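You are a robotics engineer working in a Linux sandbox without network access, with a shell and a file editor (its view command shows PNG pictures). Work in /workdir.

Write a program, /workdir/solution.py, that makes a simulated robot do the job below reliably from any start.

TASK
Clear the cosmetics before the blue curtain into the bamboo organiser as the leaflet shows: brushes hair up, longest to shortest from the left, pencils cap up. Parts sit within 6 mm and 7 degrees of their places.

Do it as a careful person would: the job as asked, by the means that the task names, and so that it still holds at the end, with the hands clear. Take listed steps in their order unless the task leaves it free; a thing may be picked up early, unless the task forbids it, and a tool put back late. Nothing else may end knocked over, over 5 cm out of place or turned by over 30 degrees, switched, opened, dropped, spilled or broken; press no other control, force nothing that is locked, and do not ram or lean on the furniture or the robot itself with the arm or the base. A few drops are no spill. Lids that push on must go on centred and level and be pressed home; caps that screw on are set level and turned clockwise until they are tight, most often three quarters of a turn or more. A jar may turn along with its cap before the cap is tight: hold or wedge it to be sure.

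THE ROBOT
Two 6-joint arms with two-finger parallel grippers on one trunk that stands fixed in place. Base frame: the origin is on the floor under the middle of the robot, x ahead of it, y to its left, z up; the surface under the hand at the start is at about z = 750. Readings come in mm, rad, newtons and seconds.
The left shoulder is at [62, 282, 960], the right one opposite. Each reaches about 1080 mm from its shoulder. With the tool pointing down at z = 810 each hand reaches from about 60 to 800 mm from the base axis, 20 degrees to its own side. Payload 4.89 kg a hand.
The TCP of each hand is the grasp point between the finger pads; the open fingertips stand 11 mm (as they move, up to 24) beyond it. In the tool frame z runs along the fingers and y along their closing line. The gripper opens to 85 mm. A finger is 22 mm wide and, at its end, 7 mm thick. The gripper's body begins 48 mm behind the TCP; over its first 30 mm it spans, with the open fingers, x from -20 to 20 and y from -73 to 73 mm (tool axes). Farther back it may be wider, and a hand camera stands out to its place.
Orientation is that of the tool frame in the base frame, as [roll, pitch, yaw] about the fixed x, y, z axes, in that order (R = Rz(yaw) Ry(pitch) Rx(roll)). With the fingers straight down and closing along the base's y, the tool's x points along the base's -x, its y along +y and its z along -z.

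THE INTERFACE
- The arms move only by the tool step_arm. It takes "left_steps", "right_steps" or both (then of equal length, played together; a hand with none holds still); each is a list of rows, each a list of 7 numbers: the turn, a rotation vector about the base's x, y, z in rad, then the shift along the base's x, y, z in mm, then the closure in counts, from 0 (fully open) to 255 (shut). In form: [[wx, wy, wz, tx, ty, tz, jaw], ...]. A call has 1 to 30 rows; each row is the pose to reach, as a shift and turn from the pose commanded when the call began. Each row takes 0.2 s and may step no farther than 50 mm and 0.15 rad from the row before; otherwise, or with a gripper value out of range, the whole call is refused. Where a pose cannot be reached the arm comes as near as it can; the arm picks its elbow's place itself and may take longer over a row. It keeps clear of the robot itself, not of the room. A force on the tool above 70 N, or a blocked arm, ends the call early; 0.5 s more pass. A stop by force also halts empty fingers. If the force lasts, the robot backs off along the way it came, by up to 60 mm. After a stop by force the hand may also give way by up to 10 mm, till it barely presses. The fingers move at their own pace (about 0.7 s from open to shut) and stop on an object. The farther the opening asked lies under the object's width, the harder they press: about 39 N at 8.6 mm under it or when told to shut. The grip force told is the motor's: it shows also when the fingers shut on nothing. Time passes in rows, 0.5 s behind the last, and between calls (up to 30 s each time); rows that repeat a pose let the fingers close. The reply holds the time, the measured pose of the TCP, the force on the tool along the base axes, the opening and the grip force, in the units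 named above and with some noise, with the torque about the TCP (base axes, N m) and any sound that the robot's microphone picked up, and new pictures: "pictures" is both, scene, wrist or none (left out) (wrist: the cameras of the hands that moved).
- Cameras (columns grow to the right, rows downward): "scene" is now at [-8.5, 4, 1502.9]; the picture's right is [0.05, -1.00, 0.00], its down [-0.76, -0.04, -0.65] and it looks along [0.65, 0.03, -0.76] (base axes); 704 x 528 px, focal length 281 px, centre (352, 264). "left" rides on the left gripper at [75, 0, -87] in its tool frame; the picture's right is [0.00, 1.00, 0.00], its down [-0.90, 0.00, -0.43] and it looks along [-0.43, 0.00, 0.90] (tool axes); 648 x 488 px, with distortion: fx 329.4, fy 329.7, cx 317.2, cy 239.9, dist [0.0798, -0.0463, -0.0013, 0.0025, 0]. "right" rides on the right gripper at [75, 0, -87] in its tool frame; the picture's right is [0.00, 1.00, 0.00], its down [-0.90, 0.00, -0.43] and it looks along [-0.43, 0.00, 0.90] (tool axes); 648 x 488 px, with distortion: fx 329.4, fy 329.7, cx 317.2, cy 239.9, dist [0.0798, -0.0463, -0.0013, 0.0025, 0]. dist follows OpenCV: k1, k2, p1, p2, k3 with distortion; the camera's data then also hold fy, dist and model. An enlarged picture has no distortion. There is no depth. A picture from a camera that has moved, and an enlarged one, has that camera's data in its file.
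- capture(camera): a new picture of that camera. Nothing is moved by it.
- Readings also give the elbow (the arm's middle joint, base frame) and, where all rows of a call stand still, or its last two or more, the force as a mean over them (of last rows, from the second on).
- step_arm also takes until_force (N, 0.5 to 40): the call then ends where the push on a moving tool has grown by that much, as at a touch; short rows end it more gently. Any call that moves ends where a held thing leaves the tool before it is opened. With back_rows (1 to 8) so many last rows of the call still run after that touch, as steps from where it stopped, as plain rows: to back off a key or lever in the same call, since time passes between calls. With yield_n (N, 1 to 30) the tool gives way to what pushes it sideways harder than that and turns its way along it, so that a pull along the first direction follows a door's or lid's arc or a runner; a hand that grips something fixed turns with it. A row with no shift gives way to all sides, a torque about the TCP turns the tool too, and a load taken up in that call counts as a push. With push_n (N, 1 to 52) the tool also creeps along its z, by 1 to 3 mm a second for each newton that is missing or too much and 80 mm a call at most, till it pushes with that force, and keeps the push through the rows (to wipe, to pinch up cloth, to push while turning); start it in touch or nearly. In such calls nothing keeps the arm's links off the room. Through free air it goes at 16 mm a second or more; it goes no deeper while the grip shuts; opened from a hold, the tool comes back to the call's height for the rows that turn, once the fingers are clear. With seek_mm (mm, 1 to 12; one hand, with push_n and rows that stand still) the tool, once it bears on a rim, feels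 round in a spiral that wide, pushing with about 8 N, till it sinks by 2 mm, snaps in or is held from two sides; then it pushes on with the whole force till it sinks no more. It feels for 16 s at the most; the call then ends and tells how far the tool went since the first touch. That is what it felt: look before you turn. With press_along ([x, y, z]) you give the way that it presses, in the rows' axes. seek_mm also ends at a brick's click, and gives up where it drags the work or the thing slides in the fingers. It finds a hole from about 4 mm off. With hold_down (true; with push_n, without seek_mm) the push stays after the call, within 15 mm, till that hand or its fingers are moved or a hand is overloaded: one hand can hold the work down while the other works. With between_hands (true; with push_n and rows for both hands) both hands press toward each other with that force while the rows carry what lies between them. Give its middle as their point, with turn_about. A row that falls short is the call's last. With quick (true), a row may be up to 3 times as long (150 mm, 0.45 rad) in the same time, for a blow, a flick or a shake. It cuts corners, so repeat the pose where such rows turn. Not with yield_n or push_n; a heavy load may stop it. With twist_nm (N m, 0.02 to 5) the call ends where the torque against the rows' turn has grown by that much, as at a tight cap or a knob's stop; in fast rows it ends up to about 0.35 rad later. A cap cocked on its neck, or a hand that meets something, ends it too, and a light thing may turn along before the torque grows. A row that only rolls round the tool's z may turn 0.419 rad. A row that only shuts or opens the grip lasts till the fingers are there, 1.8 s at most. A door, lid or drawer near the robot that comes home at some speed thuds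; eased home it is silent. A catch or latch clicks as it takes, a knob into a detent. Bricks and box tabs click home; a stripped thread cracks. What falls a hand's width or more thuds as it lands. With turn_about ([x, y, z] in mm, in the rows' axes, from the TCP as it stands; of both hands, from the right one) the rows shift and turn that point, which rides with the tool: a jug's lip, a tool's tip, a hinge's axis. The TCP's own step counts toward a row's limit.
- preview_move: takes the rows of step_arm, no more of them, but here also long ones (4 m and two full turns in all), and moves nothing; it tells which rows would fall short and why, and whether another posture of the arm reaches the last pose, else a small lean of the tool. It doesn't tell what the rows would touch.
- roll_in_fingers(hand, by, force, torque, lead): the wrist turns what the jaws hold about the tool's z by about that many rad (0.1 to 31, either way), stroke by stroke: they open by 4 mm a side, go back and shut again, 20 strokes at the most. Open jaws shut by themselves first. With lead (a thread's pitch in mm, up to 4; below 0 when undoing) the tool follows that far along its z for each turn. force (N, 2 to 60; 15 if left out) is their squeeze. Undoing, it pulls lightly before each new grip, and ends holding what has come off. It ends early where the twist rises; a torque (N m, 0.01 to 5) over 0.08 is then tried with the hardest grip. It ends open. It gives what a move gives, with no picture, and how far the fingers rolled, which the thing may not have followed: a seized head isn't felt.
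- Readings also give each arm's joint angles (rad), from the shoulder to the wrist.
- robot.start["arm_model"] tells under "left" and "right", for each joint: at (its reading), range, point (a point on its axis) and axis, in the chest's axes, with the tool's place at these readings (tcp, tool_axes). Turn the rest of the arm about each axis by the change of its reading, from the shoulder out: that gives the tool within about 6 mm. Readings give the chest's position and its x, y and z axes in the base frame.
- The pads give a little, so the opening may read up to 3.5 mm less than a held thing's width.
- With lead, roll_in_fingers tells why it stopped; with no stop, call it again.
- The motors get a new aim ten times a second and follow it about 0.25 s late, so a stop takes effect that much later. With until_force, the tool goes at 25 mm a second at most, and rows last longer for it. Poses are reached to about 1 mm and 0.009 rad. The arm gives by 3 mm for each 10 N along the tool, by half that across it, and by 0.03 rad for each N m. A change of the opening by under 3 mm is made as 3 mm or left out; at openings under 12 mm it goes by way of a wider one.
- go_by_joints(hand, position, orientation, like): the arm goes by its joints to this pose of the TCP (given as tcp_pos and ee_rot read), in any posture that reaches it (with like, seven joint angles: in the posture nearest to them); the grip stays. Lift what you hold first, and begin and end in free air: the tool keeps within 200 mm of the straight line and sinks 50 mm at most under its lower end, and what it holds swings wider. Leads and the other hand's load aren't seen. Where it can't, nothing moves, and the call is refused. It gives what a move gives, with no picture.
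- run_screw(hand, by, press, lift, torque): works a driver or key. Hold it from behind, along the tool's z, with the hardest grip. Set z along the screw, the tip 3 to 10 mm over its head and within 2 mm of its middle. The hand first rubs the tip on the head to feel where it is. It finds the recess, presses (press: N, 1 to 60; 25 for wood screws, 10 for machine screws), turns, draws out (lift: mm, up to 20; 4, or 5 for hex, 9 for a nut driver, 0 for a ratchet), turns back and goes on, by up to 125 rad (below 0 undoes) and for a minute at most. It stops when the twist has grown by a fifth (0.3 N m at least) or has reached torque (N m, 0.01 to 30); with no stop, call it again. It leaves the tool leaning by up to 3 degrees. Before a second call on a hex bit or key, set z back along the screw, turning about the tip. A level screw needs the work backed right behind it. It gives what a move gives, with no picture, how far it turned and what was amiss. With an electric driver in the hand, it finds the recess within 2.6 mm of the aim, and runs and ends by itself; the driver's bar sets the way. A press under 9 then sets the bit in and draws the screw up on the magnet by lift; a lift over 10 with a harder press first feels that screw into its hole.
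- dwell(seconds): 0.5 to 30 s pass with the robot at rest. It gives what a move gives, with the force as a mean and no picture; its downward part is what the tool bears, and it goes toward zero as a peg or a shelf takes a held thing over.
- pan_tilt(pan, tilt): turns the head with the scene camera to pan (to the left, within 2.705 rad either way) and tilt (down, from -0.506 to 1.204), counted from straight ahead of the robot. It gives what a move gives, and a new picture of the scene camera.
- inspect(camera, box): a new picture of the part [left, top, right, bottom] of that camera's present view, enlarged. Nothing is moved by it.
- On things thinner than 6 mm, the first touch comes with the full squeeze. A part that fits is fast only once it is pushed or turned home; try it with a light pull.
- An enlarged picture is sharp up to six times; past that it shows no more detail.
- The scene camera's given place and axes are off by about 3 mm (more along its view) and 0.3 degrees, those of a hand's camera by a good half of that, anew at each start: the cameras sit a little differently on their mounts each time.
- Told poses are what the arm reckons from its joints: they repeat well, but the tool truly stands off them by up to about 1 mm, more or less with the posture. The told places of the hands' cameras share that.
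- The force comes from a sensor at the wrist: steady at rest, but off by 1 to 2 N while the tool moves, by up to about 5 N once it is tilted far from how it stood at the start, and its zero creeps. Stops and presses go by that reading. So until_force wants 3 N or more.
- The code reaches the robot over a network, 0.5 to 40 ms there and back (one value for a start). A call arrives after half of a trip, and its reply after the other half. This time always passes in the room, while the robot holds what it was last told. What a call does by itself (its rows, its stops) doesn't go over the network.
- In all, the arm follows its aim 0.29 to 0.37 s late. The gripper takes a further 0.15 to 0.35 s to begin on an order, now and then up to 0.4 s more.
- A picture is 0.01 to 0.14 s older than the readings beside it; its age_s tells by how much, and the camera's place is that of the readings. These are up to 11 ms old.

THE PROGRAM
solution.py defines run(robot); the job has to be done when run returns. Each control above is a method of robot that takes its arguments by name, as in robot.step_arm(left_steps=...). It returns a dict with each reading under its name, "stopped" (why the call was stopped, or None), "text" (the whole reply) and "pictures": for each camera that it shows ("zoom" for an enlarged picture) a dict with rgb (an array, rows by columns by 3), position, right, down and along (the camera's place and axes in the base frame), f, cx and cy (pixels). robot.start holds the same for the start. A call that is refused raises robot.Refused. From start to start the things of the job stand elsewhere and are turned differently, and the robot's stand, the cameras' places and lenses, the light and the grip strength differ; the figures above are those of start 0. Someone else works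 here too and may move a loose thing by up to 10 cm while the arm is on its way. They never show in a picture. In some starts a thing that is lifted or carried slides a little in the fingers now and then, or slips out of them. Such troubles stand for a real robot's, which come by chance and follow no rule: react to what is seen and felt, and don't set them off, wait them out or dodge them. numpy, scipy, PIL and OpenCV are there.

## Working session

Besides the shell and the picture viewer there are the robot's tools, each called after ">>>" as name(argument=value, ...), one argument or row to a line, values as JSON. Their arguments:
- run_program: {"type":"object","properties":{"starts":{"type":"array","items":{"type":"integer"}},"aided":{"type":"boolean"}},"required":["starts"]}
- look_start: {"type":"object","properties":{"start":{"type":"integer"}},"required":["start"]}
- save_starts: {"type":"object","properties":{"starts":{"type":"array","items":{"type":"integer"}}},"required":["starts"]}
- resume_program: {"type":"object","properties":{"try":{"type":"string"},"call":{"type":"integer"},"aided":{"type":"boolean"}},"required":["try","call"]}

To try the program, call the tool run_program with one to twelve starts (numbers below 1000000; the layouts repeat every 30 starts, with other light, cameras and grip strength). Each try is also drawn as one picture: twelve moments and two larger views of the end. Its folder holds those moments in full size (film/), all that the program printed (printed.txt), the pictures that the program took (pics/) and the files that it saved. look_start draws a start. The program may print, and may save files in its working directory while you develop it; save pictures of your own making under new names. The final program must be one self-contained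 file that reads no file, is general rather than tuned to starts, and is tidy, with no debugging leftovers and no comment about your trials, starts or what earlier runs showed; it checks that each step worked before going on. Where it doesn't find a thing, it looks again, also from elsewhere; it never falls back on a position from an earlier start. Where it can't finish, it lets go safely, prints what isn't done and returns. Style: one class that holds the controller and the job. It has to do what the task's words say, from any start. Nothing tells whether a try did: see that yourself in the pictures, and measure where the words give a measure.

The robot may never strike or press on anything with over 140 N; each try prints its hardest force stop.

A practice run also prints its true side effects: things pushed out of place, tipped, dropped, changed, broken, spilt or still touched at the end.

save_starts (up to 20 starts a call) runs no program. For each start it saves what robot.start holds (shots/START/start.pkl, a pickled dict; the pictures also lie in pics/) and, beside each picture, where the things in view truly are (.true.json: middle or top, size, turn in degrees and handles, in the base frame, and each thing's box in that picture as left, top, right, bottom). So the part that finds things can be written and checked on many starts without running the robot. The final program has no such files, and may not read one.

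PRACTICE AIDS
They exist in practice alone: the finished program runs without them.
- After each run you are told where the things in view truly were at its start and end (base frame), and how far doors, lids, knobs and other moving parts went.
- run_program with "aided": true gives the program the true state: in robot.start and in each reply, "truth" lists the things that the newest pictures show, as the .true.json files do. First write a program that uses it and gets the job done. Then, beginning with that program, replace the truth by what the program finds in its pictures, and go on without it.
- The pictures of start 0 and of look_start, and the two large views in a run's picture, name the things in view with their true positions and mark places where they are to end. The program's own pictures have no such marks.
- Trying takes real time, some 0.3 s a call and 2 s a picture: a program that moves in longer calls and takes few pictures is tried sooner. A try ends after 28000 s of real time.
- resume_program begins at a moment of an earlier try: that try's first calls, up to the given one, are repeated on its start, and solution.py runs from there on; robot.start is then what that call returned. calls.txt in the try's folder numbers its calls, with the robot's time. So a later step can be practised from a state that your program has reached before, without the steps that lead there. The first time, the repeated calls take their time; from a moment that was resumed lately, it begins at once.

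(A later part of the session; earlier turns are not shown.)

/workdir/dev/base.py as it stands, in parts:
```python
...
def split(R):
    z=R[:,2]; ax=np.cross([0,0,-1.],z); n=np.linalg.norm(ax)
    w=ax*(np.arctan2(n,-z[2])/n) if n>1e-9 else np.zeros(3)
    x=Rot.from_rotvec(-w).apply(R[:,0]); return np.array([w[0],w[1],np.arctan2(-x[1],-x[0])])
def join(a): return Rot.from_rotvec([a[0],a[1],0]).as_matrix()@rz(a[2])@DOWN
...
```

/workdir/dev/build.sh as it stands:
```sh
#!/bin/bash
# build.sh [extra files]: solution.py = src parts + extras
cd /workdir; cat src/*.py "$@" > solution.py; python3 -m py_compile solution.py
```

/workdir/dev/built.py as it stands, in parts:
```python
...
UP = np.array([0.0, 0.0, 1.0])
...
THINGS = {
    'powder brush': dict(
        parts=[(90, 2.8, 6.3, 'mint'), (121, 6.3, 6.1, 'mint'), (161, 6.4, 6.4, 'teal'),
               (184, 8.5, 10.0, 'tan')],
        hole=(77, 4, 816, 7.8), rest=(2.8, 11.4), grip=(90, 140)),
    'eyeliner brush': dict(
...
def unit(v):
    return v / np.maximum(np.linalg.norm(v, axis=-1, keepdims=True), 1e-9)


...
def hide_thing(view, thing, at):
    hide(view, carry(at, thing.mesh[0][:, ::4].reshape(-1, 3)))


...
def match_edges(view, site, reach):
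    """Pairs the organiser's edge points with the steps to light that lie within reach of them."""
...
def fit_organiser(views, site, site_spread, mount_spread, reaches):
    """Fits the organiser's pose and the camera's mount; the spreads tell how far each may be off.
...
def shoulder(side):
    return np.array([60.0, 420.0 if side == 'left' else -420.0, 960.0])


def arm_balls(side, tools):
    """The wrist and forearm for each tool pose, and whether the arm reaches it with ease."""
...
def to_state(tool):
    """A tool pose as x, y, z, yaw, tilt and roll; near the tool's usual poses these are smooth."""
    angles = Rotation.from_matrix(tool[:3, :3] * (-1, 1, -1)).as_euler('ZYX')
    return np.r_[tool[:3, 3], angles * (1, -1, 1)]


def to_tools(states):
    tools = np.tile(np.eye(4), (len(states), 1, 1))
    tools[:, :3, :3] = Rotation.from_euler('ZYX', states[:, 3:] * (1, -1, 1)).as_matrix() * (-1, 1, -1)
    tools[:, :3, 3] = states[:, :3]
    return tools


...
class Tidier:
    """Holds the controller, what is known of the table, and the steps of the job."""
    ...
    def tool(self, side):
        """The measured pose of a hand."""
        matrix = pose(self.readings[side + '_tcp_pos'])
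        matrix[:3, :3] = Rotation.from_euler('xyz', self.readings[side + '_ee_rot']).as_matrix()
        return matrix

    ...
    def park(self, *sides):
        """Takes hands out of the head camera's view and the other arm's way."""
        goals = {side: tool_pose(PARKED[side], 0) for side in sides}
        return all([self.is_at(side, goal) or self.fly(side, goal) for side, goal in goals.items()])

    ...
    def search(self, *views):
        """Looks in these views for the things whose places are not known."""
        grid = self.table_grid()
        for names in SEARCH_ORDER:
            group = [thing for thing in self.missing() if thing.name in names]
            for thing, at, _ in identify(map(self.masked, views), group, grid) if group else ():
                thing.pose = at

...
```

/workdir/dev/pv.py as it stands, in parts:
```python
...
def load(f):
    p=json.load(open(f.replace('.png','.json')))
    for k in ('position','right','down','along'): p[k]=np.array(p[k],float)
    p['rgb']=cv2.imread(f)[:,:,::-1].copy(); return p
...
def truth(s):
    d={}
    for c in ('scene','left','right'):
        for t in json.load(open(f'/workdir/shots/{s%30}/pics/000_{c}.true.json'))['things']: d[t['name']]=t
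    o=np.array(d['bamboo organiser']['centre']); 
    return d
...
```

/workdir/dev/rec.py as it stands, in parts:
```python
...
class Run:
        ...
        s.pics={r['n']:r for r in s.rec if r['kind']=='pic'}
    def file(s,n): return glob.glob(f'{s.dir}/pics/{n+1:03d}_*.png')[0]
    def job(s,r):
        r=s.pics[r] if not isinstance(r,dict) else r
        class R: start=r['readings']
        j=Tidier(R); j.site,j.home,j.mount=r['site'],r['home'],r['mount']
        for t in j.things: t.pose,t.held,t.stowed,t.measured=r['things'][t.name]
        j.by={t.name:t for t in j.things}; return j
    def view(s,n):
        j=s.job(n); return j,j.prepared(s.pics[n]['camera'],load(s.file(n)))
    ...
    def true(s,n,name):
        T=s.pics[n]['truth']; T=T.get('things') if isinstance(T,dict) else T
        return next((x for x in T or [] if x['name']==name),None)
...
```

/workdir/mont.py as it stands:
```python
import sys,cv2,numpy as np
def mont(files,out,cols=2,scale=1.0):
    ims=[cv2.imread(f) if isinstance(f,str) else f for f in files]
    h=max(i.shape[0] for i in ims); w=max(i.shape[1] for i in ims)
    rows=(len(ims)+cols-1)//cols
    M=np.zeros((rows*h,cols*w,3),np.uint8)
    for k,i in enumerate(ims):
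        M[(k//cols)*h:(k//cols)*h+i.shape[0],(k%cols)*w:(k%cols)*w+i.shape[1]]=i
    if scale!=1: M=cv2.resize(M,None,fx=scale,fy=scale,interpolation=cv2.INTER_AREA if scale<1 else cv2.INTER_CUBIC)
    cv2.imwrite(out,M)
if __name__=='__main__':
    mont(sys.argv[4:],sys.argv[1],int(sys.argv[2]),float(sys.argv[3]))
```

View /workdir/pics/a.png

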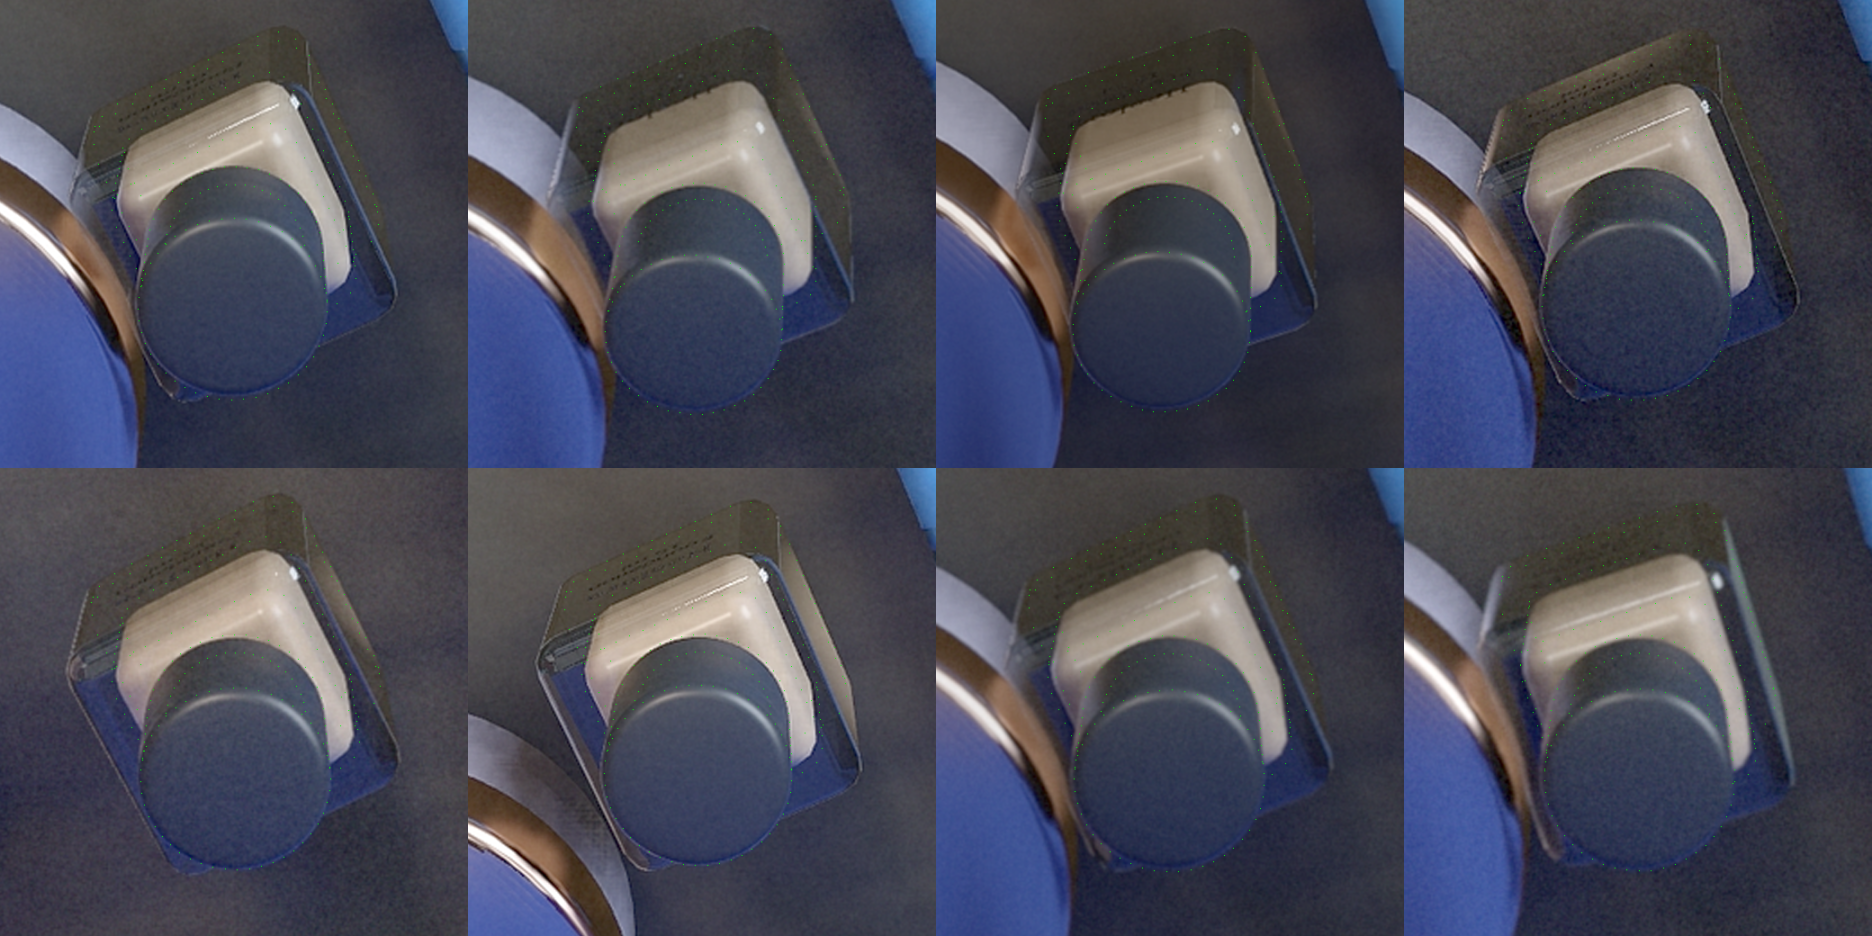

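```bash
cd /workdir && ls runs/016_start0/pics/*.png | wc -l; ls runs/016_start0/pics/*.png | xargs -n1 basename | tr '\n' ' '; python3 -c "
import sys; sys.path+=['dev']
from rec import *
R=Run('016'); print(list(R.pics))"; du -sh runs/016_start0; df -h /workdir | tail -1
```

```text
107
000_left.png 000_right.png 000_scene.png 004_scene.png 005_zoom.png 007_left.png 008_zoom.png 011_left.png 012_zoom.png 014_left.png 015_zoom.png 018_left.png 019_zoom.png 021_zoom.png 024_right.png 025_zoom.png 027_right.png 028_zoom.png 031_scene.png 032_zoom.png 033_zoom.png 034_zoom.png 035_zoom.png 038_left.png 039_zoom.png 040_zoom.png 041_zoom.png 043_left.png 044_zoom.png 045_zoom.png 046_zoom.png 047_zoom.png 049_left.png 050_zoom.png 051_zoom.png 052_zoom.png 055_left.png 056_zoom.png 058_left.png 059_zoom.png 061_left.png 062_zoom.png 063_zoom.png 064_zoom.png 067_left.png 068_zoom.png 072_right.png 073_zoom.png 078_left.png 079_zoom.png 090_left.png 098_left.png 102_left.png 103_zoom.png 114_left.png 122_left.png 125_left.png 126_zoom.png 143_left.png 144_zoom.png 146_left.png 147_zoom.png 161_left.png 162_zoom.png 178_left.png 179_zoom.png 182_scene.png 183_zoom.png 184_zoom.png 185_zoom.png 186_zoom.png 188_left.png 189_zoom.png 191_left.png 192_zoom.png 202_left.png 210_left.png 213_left.png 214_zoom.png 229_left.png 230_zoom.png 240_left.png 248_left.png 250_left.png 251_zoom.png 266_left.png 267_zoom.png 276_left.png 283_left.png 286_left.png 287_zoom.png 302_left.png 303_zoom.png 311_left.png 319_left.png 321_left.png 322_zoom.png 338_left.png 339_zoom.png 348_left.png 355_left.png 357_left.png 358_zoom.png 367_left.png 374_left.png 389_left.png 390_zoom.png [3, 4, 6, 7, 9, 10, 12, 13, 15, 16, 18, 20, 21, 23, 24, 30, 32, 33, 34, 35, 37, 38, 39, 40, 41, 43, 44, 45, 46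, 48, 49, 51, 52, 54, 55, 56, 57, 59, 60, 63, 64, 67, 68, 77, 84, 87, 88, 97, 104, 106, 107, 121, 122, 124, 125, 137, 138, 152, 153, 159, 161, 162, 164, 165, 174, 181, 183, 184, 198, 199, 208, 215, 217, 218, 232, 233, 241, 248, 250, 251, 265, 266, 274, 281, 283, 284, 299, 300, 308, 315, 317, 318, 326, 333, 347, 348]
54M	runs/016_start0
/dev/vda        252G  2.3G   79G   3% /
```

```bash
cd /workdir && python3 - <<'E'
p='dev/rec.py'; s=open(p).read()
s=s.replace("""    def file(s,n): return glob.glob(f'{s.dir}/pics/{n+1:03d}_*.png')[0]
""","""        calls=[int(l.split()[0]) for l in open(s.dir+'/calls.txt') if l.split()[0].isdigit() and l.split()[3] in ('capture','inspect','pan_tilt')]
        s.files=dict(zip(calls,sorted(glob.glob(s.dir+'/pics/*.png'),key=lambda f:int(os.path.basename(f).split('_')[0]))[3:]))
    def file(s,n): return s.files[n]
""")
open(p,'w').write(s)
E
head -4 runs/016_start0/calls.txt; export OMP_NUM_THREADS=1; python3 dev/rec.py 016 77 84 97 121 174 48 274 104 347
```

```text
1 3.1 s step_arm
2 6.1 s step_arm
3 7.1 s pan_tilt
4 7.4 s inspect
```

View /workdir/pics/a.png

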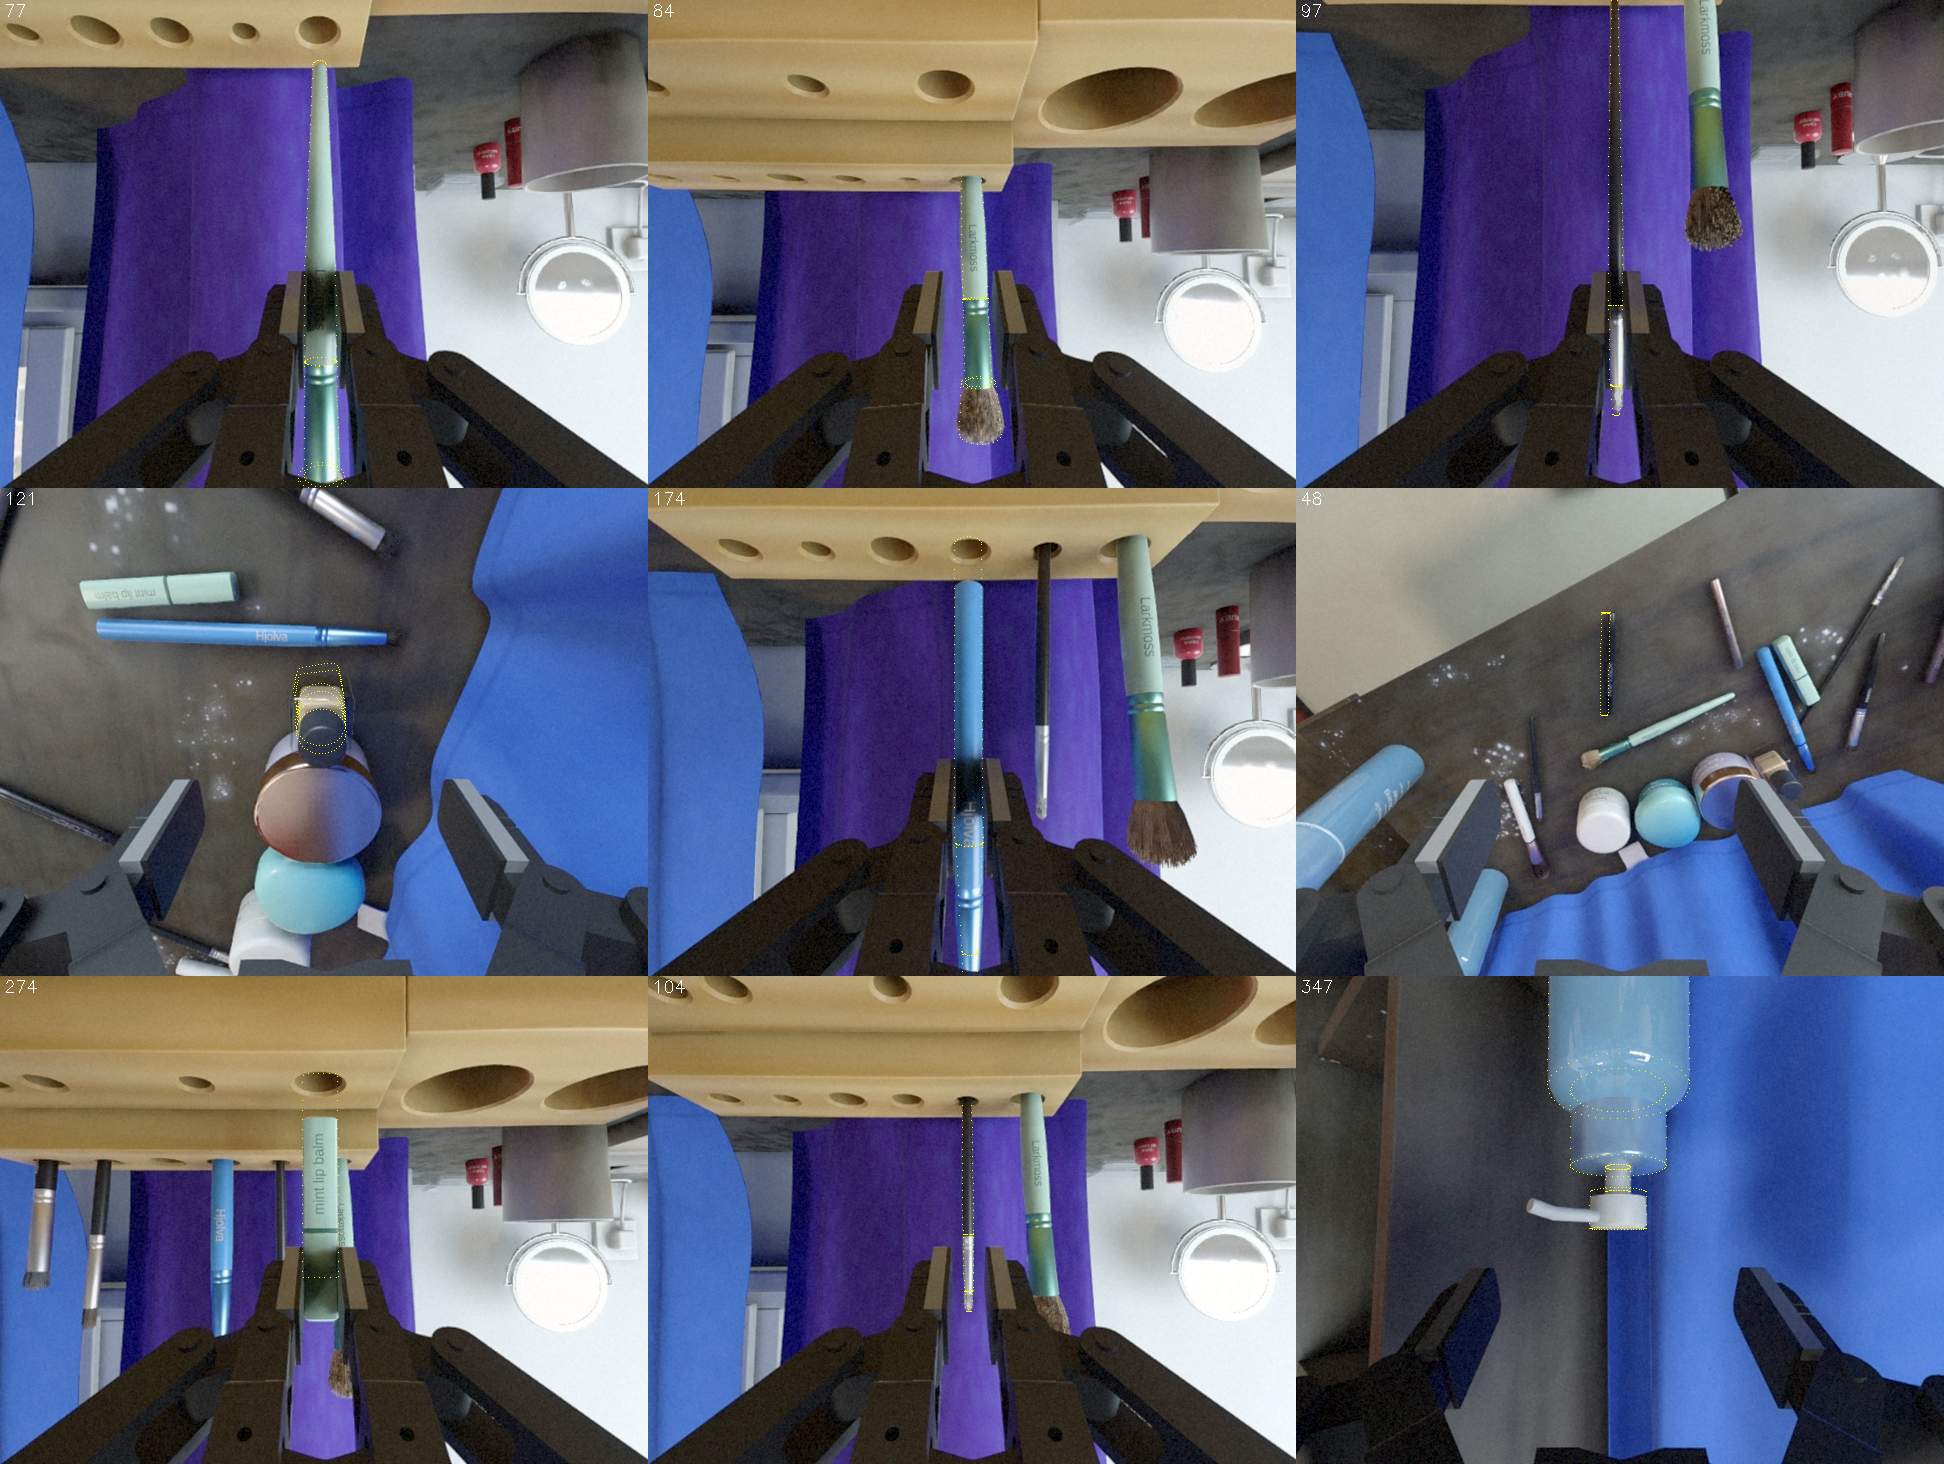

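```bash
cd /workdir && export OMP_NUM_THREADS=1; cat > dev/q1.py <<'E'
from rec import *
R=Run(sys.argv[1]); o=np.array(truth(int(R.dir.split('start')[1]))['bamboo organiser']['centre'][:2])
for name,spec in THINGS.items():
    last=None; out=[]
    for n,r in R.pics.items():
        x=R.true(n,name)
        if x and r['things'][name][2]:
            k=(tuple(np.round(x['centre'][:2]-o-spec['hole'][:2],1).tolist()),x['centre'][2],x['tilt'],x['yaw'])
            if k!=last: out.append(f'{n}:{k}'); last=k
    if out: print(name,*out)
E
python3 dev/q1.py 016; python3 - <<'E'
import sys; sys.path+=['dev']
from rec import *
R=Run('016'); j,v=R.view(77); print(R.true(77,'powder brush'))
print(v.free.mean())
for t in j.things:
    if t.pose is not None:
        a=v.free.mean(); hide_thing(v,t,t.pose)
        if v.free.mean()<a: print(t.name,a,v.free.mean())
j,v=R.view(77); m=match_edges(v,j.site,3); print(len(m.points),m.shown); print(fit_organiser([v],j.site,(1,1,.5,.004),0,(3,2,1.5))[2])
E
```

```text
powder brush 84:((-5.0, 2.0), 847.0, 4, 179.0) 104:((-6.0, 2.0), 847.0, 4, 179.0)
eyeliner brush 104:((5.0, 0.0), 842.0, 6, -180.0) 248:((5.0, 0.0), 842.0, 6, 180.0)
eyebrow brush 181:((-1.0, -1.0), 841.0, 0, 178.0) 281:((-1.0, 0.0), 841.0, 0, 178.0)
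lip brush 215:((-2.0, -2.0), 831.0, 3, 179.0)
lip balm 281:((-2.0, 0.0), 792.0, 0, 179.0)
eyeliner pen 315:((-1.0, -1.0), 806.0, 0, -180.0)
lip liner 333:((0.0, 0.0), 798.0, 0, -180.0)
{'name': 'powder brush', 'centre': [639.0, 369.0, 921.0], 'size': [21.0, 21.0, 182.0], 'yaw': -179.0, 'tilt': 0, 'foot_top_z': [830.0, 1012.0]}
0.7908824
toner bottle 0.7908824 0.0
165 166
0.9763313609467456
```

```bash
cd /workdir && export OMP_NUM_THREADS=1; python3 - <<'E'
import sys; sys.path+=['dev']
from rec import *
R=Run('016'); e=R.rec[-1]; print({k:v for k,v in e['readings'].items()}); j=R.job(e); print(to_state(j.tool('left')))
S=pickle.load(open('shots/0/start.pkl','rb')); 
for s in ('left',):
    for k,v in S['arm_model'][s].items(): print(k,v if not isinstance(v,list) else '\n'.join(map(str,v)))
for r in R.rec:
    if r['kind']=='plan' and r['n']>=333 and r['n'] in (333,334,335,344,345,358): print(r['n'],to_state(R.job(r).tool('left')),r['readings']['left_joint angles'],r['readings']['left_elbow'],r['readings']['right_joint angles'],r['readings']['right_elbow'])
E
cat dev/k1.py | head -60
```

```text
{'stopped': None, 't': 589.6, 'left_tcp_pos': [531.3, 42.1, 1000.1], 'left_ee_rot': [-3.14, 1.056, -2.536], 'left_contact_force': [-1.9, 0.5, -1.5], 'left_wrist_torque': [-0.04, -0.3, -0.1], 'left_grip_width': 63.7, 'left_grip_force': 0.1, 'left_joint angles': [0.798, 0.419, 0.0, 1.869, 2.574, 2.602, 1.241], 'left_elbow': [175.9, 291.0, 1348.2], 'right_tcp_pos': [399.8, -560.0, 1099.5], 'right_ee_rot': [3.14, -0.002, 3.136], 'right_contact_force': [-0.3, -0.3, -0.6], 'right_wrist_torque': [0.04, -0.04, 0.0], 'right_grip_width': 85.3, 'right_grip_force': 0.0, 'right_joint angles': [-0.764, -0.358, 0.0, 1.97, 1.611, 1.571, -0.759], 'right_elbow': [-43.0, -312.0, 1357.9], 'chest position':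 [0.1, -0.0, 959.9], 'chest axes': [[1.0, 0.0, 0.0], [0.0, 1.0, 0.0001], [0.0, -0.0001, 1.0]], 'head pan, tilt': [0.002, 0.801], 'left_mean force': [0.2, -1.03, 0.29], 'right_mean force': [-0.13, -0.13, -0.57], "right joints allow a turn about the tool's z of": [3.665, -2.269], "left joints allow a turn about the tool's z of": [0.175, -1.745], 'stopped in row 8 (left hand)': "the force on the tool changed by as much as was asked; the commanded pose now lies on the row's line, as far along as the tool got", 'stopped in row 6 (left hand)': "the force on the tool changed by as much as was asked; the commanded pose now lies on the row's line, as far along as the tool got", 'stopped in row 7 (left hand)': "the force on the tool changed by as much as was asked; the commanded pose now lies on the row's line, as far along as the tool got", 'stopped in row 10 (left hand)': "the force on the tool changed by as much as was asked; the commanded pose now lies on the row's line, as far along as the tool got", 'stopped in row 9 (left hand)': "the force on the tool changed by as much as was asked; the commanded pose now lies on the row's line, as far along as the tool got", 'stopped in row 5 (left hand)': "the force on the tool changed by as much as was asked; the commanded pose now lies on the row's line, as far along as the tool got", 'left hand out of reach, approached as far as the arm can': "row 24 (row 24: the arm would meet the robot's body; short by 0.0 mm and 0.105 rad)"}
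[ 531.3    42.1  1000.1     0.61    1.06   -0.  ]
at -0.01658
0.22148
0.0
1.67761
1.89909
1.57062
-0.01658
range [-2.96706, 2.96706]
[-1.65806, 1.95477]
[0.0, 0.0]
[0.03491, 2.86234]
[-1.15192, 4.76475]
[-2.96706, 2.96706]
[-3.05433, 3.05433]
point [60.0, 420.0, 0.0]
[62.3, 282.0, 0.0]
[62.3, 282.0, 0.0]
[153.5, 414.6, 414.6]
[524.5, 420.7, 288.2]
[526.6, 293.8, 288.2]
[626.6, 295.4, 188.2]
axis [0.0, 0.0, -1.0]
[-0.0167, 0.9999, 0.0]
[0.0, 0.0, 0.0]
[-0.0167, 0.9999, 0.0]
[0.0167, -0.9999, 0.0]
[0.9999, 0.0167, 0.0]
[0.0, 0.0001, 1.0]
slides False
False
False
False
False
False
False
tcp 626.6
295.4
46.2
tool_axes [-1.0, -0.0001, 0.0]
[-0.0001, 1.0, -0.0001]
[0.0, -0.0001, -1.0]
333 [529.6  228.1  846.1    0.02   1.07  -0.01] [0.211, 0.775, 0.0, 2.506, 4.339, 1.758, 0.11] [348.9, 350.9, 1264.0] [-0.764, -0.358, 0.0, 1.97, 1.611, 1.571, -0.759] [-43.0, -312.0, 1357.9]
334 [ 510.2  -360.9   999.8    -0.01    1.05    0.01] [1.108, 1.002, 0.0, 0.908, 2.569, 2.464, 0.78] [213.0, 96.1, 1188.9] [-0.764, -0.358, 0.0, 1.97, 1.611, 1.571, -0.759] [-43.0, -312.0, 1357.9]
335 [ 510.2  -360.9  1000.1    -0.01    1.05    0.01] [1.108, 1.002, 0.0, 0.908, 2.571, 2.463, 0.778] [213.0, 96.1, 1188.9] [-0.764, -0.358, 0.0, 1.97, 1.611, 1.571, -0.759] [-43.0, -312.0, 1357.9]
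344 [ 510.2  -360.9  1000.1    -0.01    1.05    0.01] [1.108, 1.002, 0.0, 0.908, 2.571, 2.463, 0.778] [213.0, 96.1, 1188.9] [-0.764, -0.358, 0.0, 1.97, 1.611, 1.571, -0.759] [-43.0, -312.0, 1357.9]
345 [ 510.2  -360.9  1000.1    -0.01    1.05    0.01] [1.108, 1.002, 0.0, 0.908, 2.571, 2.463, 0.778] [213.0, 96.1, 1188.9] [-0.764, -0.358, 0.0, 1.97, 1.611, 1.571, -0.759] [-43.0, -312.0, 1357.9]
358 [532.5   49.3  902.1   -1.9    1.05  -0.  ] [0.07, 0.45, 0.0, 1.913, 1.937, 0.574, -2.063] [244.0, 399.9, 1342.9] [-0.764, -0.358, 0.0, 1.97, 1.611, 1.571, -0.759] [-43.0, -312.0, 1357.9]
from lib import *
import pickle
for s in (0,5):
  st=pickle.load(open(f'shots/{s}/start.pkl','rb'))
  for h in ('left','right'):
    T=pose(st[h+'_tcp_pos']); T[:3,:3]=Rotation.from_euler('xyz',st[h+'_ee_rot']).as_matrix()
    b,e=arm_balls(h,T[None]); print(to_state(T),e,b[0,-1,:3]+(b[0,-1,:3]-b[0,-2,:3])/3,st[h+'_elbow'],st['chest position'],st['chest axes'])
print(to_state(tool_pose((1,2,3),.4,.7)),to_tools(np.array([[1,2,3,.4,.7,0]]))[0]-tool_pose((1,2,3),.4,.7),tool_pose((0,0,0),0,.5))
print(len(hand_balls(20)),{n:len(thing_balls(Thing(n))) for n in THINGS})
print([ (pickle.load(open(f'shots/{s}/start.pkl','rb'))['chest position']) for s in range(0,30,3)])
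# overlay of hand balls on a scene zoom
f='runs/011_start0/pics/069_scene.png'; print(open('runs/011_start0/printed.txt').read()[-6500:-4000])
```

```bash
cd /workdir && cat > dev/x4.py <<'E'


import pickle
def run(robot):
    j=Tidier(robot); j.park('right','left'); out=[]
    def pre(side,states):
        tools=to_tools(np.array(states,float)); now=j.tool(side)
        turns=Rotation.from_matrix(tools[:,:3,:3]@now[:3,:3].T).as_rotvec()
        rows=np.column_stack([turns,tools[:,:3,3]-now[:3,3],np.zeros(len(tools))])
        try: r=robot.preview_move(**{side+'_steps':rows.tolist()})['text']
        except robot.Refused as e: r='REFUSED '+str(e)
        out.append((side,np.array(states),r))
    for side,sg in (('left',1),('right',-1)):
      for x,y,z in ((530,40,850),(600,300,900),(600,-200,850),(500,-300,1000),(700,-100,1000),(420,100,800),(430,300,1000))[:7 if sg>0 else 2]:
        y*=sg; o=np.arctan2(y-420*sg,x-60)
        for tilt in (-.6,-.3,0,.5,.8,1.05,1.25):
            for d in (1,-1):
                pre(side,[(x,y,z,o,0,0),(x,y,z,o,tilt,0)]+[(x,y,z,o+d*k*.125,tilt,0) for k in range(1,29)])
      for x in (380,450,520,600,700,800)[::1 if sg>0 else 3]:
        for z in (780,1000):
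            for yaw,tilt in ((-.6,0),(-.7,1.05),(-1.2,1.05),(-.8,-.5),(.8,-.5),(-2.4,-.5)):
                pre(side,[(x,200*sg,z,0,0,0),(x,200*sg,z,yaw*sg,tilt,0)]+[(x,(200-k*25)*sg,z,yaw*sg,tilt,0) for k in range(1,29)])
    pickle.dump(out,open('pre.pkl','wb'))
    for o in out[3:60:14]: print(o[2][:700])
E
dev/build.sh dev/x4.py
```

```text
(no output)
```

>>> run_program(
  starts=[0],
  aided=true,
)

```text
start 0: the program ran to its end; ended at 7 s after 224 calls; force stops 0; side effects: none; picture: runs/017_start0/film.png
truly, at the start (base frame, mm): bamboo organiser middle [562.0, 365.0, 783.0], turned -90.0 degrees; face cream jar middle [696.0, -70.0, 770.0], turned -70.0 degrees; cleansing balm jar middle [698.0, -144.0, 767.0], turned -90.0 degrees; face powder jar middle [676.0, -216.0, 769.0], turned -100.0 degrees; foundation bottle middle [692.0, -18.0, 777.0], turned -84.0 degrees; toner bottle middle [516.0, -398.0, 827.0], turned 160.0 degrees; lotion pump bottle middle [722.0, -418.0, 822.0], turned 101.0 degrees; lip balm middle [599.0, 35.0, 757.0], turned -174.0 degrees; eyeliner pen middle [518.0, -132.0, 754.0], turned -31.0 degrees; eyebrow pencil middle [634.0, 165.0, 755.0], turned 65.0 degrees; lip liner middle [527.0, -12.0, 754.0], turned 178.0 degrees; powder brush middle [601.0, -117.0, 757.0], turned 91.0 degrees; eyeliner brush middle [604.0, 83.0, 753.0], turned -37.0 degrees; eyebrow brush middle [649.0, 19.0, 756.0], turned -85.0 degrees; blush brush middle [665.0, -321.0, 757.0], turned 165.0 degrees; lip brush middle [595.0, -267.0, 753.0], turned 153.0 degrees
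truly, at the end (base frame, mm): bamboo organiser middle [562.0, 365.0, 783.0], turned -90.0 degrees; face cream jar middle [696.0, -70.0, 770.0], turned -70.0 degrees; cleansing balm jar middle [698.0, -144.0, 767.0], turned -90.0 degrees; face powder jar middle [676.0, -216.0, 769.0], turned -100.0 degrees; foundation bottle middle [692.0, -18.0, 777.0], turned -84.0 degrees; toner bottle middle [516.0, -398.0, 827.0], turned 160.0 degrees; lotion pump bottle middle [722.0, -418.0, 822.0], turned 101.0 degrees; lip balm middle [599.0, 35.0, 757.0], turned -174.0 degrees; eyeliner pen middle [518.0, -132.0, 754.0], turned -31.0 degrees; eyebrow pencil middle [634.0, 165.0, 755.0], turned 65.0 degrees; lip liner middle [527.0, -12.0, 754.0], turned 178.0 degrees; powder brush middle [601.0, -117.0, 757.0], turned 91.0 degrees; eyeliner brush middle [604.0, 83.0, 753.0], turned -37.0 degrees; eyebrow brush middle [649.0, 19.0, 756.0], turned -85.0 degrees; blush brush middle [665.0, -321.0, 757.0], turned 165.0 degrees; lip brush middle [595.0, -267.0, 753.0], turned 153.0 degrees
left hand would fall short: row 22, 23, 24, 25 (row 22: joint 6 at its end (1 is at the shoulder); short by 2.0 mm and 0.506 rad; another posture of the arm reaches the last pose)
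left hand would fall short: row 25 (row 25: joint 6 at its end (1 is at the shoulder); short by 1.0 mm and 0.052 rad; another posture of the arm reaches the last pose)
left hand would fall short: row 21, 22, 23, 24, 25, 26 (row 21: joint 6 at its end (1 is at the shoulder); short by 1.0 mm and 0.698 rad; another posture of the arm reaches the last pose)
left hand would fall short: row 2, 3, 4, 5, 6, 7, 8, 9, 10, 11, 19, 20, 21, 22, 23, 24, 25, 26 (row 2: joint 3 at its end (1 is at the shoulder); short by 1.0 mm and 0.175 rad; another posture of the arm reaches the last pose)
left hand would fall short: row 2, 3, 4, 5, 6, 7, 8, 22, 23, 24, 25, 26 (row 2: joint 3 at its end (1 is at the shoulder); short by 2.0 mm and 0.105 rad; another posture of the arm reaches the last pose)
```

```bash
cd /workdir && export OMP_NUM_THREADS=1; cat > dev/q2.py <<'E'
from lib import *
import pickle,re,collections
D=pickle.load(open('runs/017_start0/pre.pkl','rb'))
def ik(side,tools):
    sign, root = 1 if side == 'left' else -1, shoulder(side)
    x, z = tools[:, :3, 0], tools[:, :3, 2]
    wrist = tools[:, :3, 3] - 242 * z
    flat = wrist[:, :2] - root[:2]
    far = np.maximum(np.linalg.norm(flat, axis=1), 128)
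    azimuth = np.arctan2(flat[:, 1], flat[:, 0]) + sign * np.arcsin(127 / far)
    out = np.column_stack([np.cos(azimuth), np.sin(azimuth), 0 * azimuth])
    across = np.cross(UP, out)
    link = unit(np.cross(z, across))
    knee = wrist - 100 * link
    ahead, high = ((knee - root) * out).sum(1), knee[:, 2] - root[2]
    span = np.hypot(ahead, high)
    bend = np.arccos(np.clip((span ** 2 + 425 ** 2 - 392 ** 2) / (850 * span), -1, 1))
    lift = np.arctan2(high, ahead) + bend
    el=np.pi-np.arccos(np.clip((425**2+392**2-span**2)/(2*425*392),-1,1))
    la=np.arctan2(link[:,2],(link*out).sum(1))
    j5=np.pi/2+la-(lift-el); j6=np.pi/2+sign*np.arcsin((z*across).sum(1))
    j7=sign*np.arctan2((np.cross(x,link)*z).sum(1),-(x*link).sum(1))
    return np.column_stack([-sign*azimuth,np.pi/2-lift,el,j5,j6,j7,ahead,span])
if __name__=='__main__':
    print(ik('left',to_tools(np.array([[531.3,42.1,1000.1,.61,1.06,0],[510.2,-360.9,1000,0,1.05,0],[532.5,49.3,902.1,-1.9,1.05,0],[529.6,228.1,846.1,.02,1.07,0]]))))
    G=collections.defaultdict(list); OK=[]
    for side,S,txt in D:
        J=ik(side,to_tools(S)); easy=arm_balls(side,to_tools(S))[1]
        m=re.search(r'\(row (\d+): ([^;]*?)( \(1 is.*?\))?; short by ([\d.]+) mm and ([\d.]+) rad',txt)
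        if not m:
            if 'REF' in txt: G['refused'].append((side,S[2],J[2],0,0,0))
            else: OK+=list(J)
            continue
        k=int(m.group(1))-1; OK+=list(J[:k]); G[m.group(2)].append((side,S[k],J[k],easy[k],float(m.group(4)),float(m.group(5))))
    for g,v in G.items():
        print(g,len(v),'easy',sum(x[3] for x in v))
        for x in v:
            if x[3]: print('   ',x[0][0],x[1][:5],x[2],x[4:])
    OK=np.array(OK); print(OK.min(0),OK.max(0)); pickle.dump((OK,dict(G)),open('dev/pre.pkl','wb'))
E
python3 dev/q2.py | cut -c1-160
```

```text
[[  0.81   0.42   1.86   2.54   2.61  -1.27 470.5  488.88]
 [  1.12   1.     0.91   2.56   2.46  -0.79 727.69 734.48]
 [  0.08   0.45   1.91   1.96   0.57   2.04 460.69 471.78]
 [  0.25   0.77   2.49   4.32   1.81  -0.13 248.26 262.3 ]]
joint 6 at its end 72 easy 15
    l [530.    40.   850.    -3.18  -0.6 ] [  0.59   0.48   2.12   3.13   1.87   2.67 398.92 400.86] (2.0, 0.489)
    l [530.    40.   850.    -3.18  -0.3 ] [  0.52   0.43   1.98   2.68   1.71   2.67 437.42 447.58] (2.0, 0.506)
    l [530.    40.   850.    -3.18   0.  ] [  0.47   0.46   1.8    2.26   1.57   2.71 490.91 508.34] (1.0, 0.489)
    l [530.    40.   850.    -3.18   0.5 ] [  0.4    0.65   1.43   1.6    1.4    2.82 600.16 618.11] (1.0, 0.436)
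    l [ 600.   -200.    850.     -3.23   -0.3 ] [  0.75   0.85   1.21   2.3    1.75   2.5  664.6  671.72] (1.0, 0.698)
    l [ 600.   -200.    850.     -3.23    0.  ] [  0.7    0.93   0.96   1.89   1.57   2.53 712.32 724.45] (1.0, 0.698)
    l [ 500.   -300.   1000.     -3.15    0.  ] [  0.87   0.94   0.55   1.49   1.57   2.28 734.19 786.48] (1.0, 0.925)
    l [ 700.   -100.   1000.     -3.18    0.  ] [  0.53   0.86   0.69   1.56   1.57   2.65 714.78 768.4 ] (2.0, 0.559)
    l [420.   100.   800.    -3.23  -0.6 ] [  0.6    0.49   2.46   3.49   1.85   2.7  273.32 273.56] (1.0, 0.436)
    l [420.   100.   800.    -3.23  -0.3 ] [  0.52   0.35   2.36   2.98   1.7    2.72 310.88 314.01] (2.0, 0.454)
    l [420.   100.   800.    -3.23   0.  ] [  0.46   0.33   2.19   2.53   1.57   2.77 364.62 373.73] (1.0, 0.436)
    r [530.   -40.   850.     3.18  -0.6 ] [  0.59   0.48   2.12   3.13   1.87   2.67 398.92 400.86] (1.0, 0.489)
    r [530.   -40.   850.     3.18  -0.3 ] [  0.52   0.43   1.98   2.68   1.71   2.67 437.42 447.58] (2.0, 0.506)
    r [530.   -40.   850.     3.18   0.  ] [  0.47   0.46   1.8    2.26   1.57   2.71 490.91 508.34] (1.0, 0.489)
    r [530.   -40.   850.     3.18   0.5 ] [  0.4    0.65   1.43   1.6    1.4    2.82 600.16 618.11] (1.0, 0.436)
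the arm would meet the robot's body 27 easy 14
    l [530.    40.   850.     0.7    1.05] [  0.82   0.69   1.87   2.66   2.62  -1.45 486.92 486.92] (0.0, 0.157)
    l [600.   300.   900.     1.03   1.05] [  0.36   0.53   2.08   2.9    2.59  -1.23 414.96 416.13] (0.0, 0.052)
    l [600.   300.   900.     0.91   1.25] [  0.39   0.71   2.1    3.49   2.72  -0.84 405.33 408.04] (0.0, 0.07)
    l [ 600.   -200.    850.      0.52    1.05] [  0.95   1.06   1.09   2.31   2.61  -1.38 699.35 699.38] (0.0, 0.175)
    l [ 600.   -200.    850.      0.4     1.25] [  0.97   1.15   1.13   2.83   2.76  -1.   684.73 690.01] (0.0, 0.175)
    l [ 500.   -300.   1000.      0.23    1.05] [  1.11   0.9    1.03   2.31   2.58  -1.13 699.62 710.46] (0.0, 0.07)
    l [ 700.   -100.   1000.      0.57    1.05] [  0.78   0.85   1.12   2.35   2.58  -1.14 680.69 691.88] (0.0, 0.07)
    l [ 700.   -100.   1000.      0.44    1.25] [  0.79   0.93   1.2    2.91   2.68  -0.73 672.93 674.49] (0.0, 0.07)
    l [420.   100.   800.    -0.6    1.05] [  0.34   1.     2.58   4.61   1.35   0.13 192.46 229.81] (0.0, 0.122)
    l [420.   100.   800.    -0.73   1.25] [  0.2    1.21   2.52   4.93   1.07   0.18 181.76 253.72] (0.0, 0.209)
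    l [420.   100.   800.    -0.73   1.25] [  0.2    1.21   2.52   4.93   1.07   0.18 181.76 253.72] (0.0, 0.209)
    r [530.   -40.   850.    -0.7    1.05] [  0.82   0.69   1.87   2.66   2.62  -1.45 486.92 486.92] (0.0, 0.157)
    r [ 600.   -300.    900.     -1.03    1.05] [  0.36   0.53   2.08   2.9    2.59  -1.23 414.96 416.13] (0.0, 0.052)
    r [ 600.   -300.    900.     -0.91    1.25] [  0.39   0.71   2.1    3.49   2.72  -0.84 405.33 408.04] (0.0, 0.07)
joint 3 at its end 98 easy 0
the arm would meet the other arm 4 easy 4
    l [ 500.   -300.   1000.      0.1     1.25] [  1.13   0.97   1.12   2.87   2.68  -0.73 691.93 693.42] (0.0, 0.157)
    l [ 380.  -275.   780.    -2.4   -0.5] [  1.12   0.99   1.08   1.91   2.05   1.24 699.28 700.91] (20.0, 0.0)
    l [ 450.   -475.   1000.     -0.7     1.05] [  1.12   1.03   0.91   2.95   1.93  -0.22 730.29 734.2 ] (10.0, 0.0)
    r [380.  275.  780.    2.4  -0.5] [  1.12   0.99   1.08   1.91   2.05   1.24 699.28 700.91] (13.0, 0.0)
[ -0.57  -0.63   0.     0.39   0.32  -3.11  94.32 165.98] [  1.16   1.66   2.74   4.59   2.71   3.1  819.77 825.48]
```

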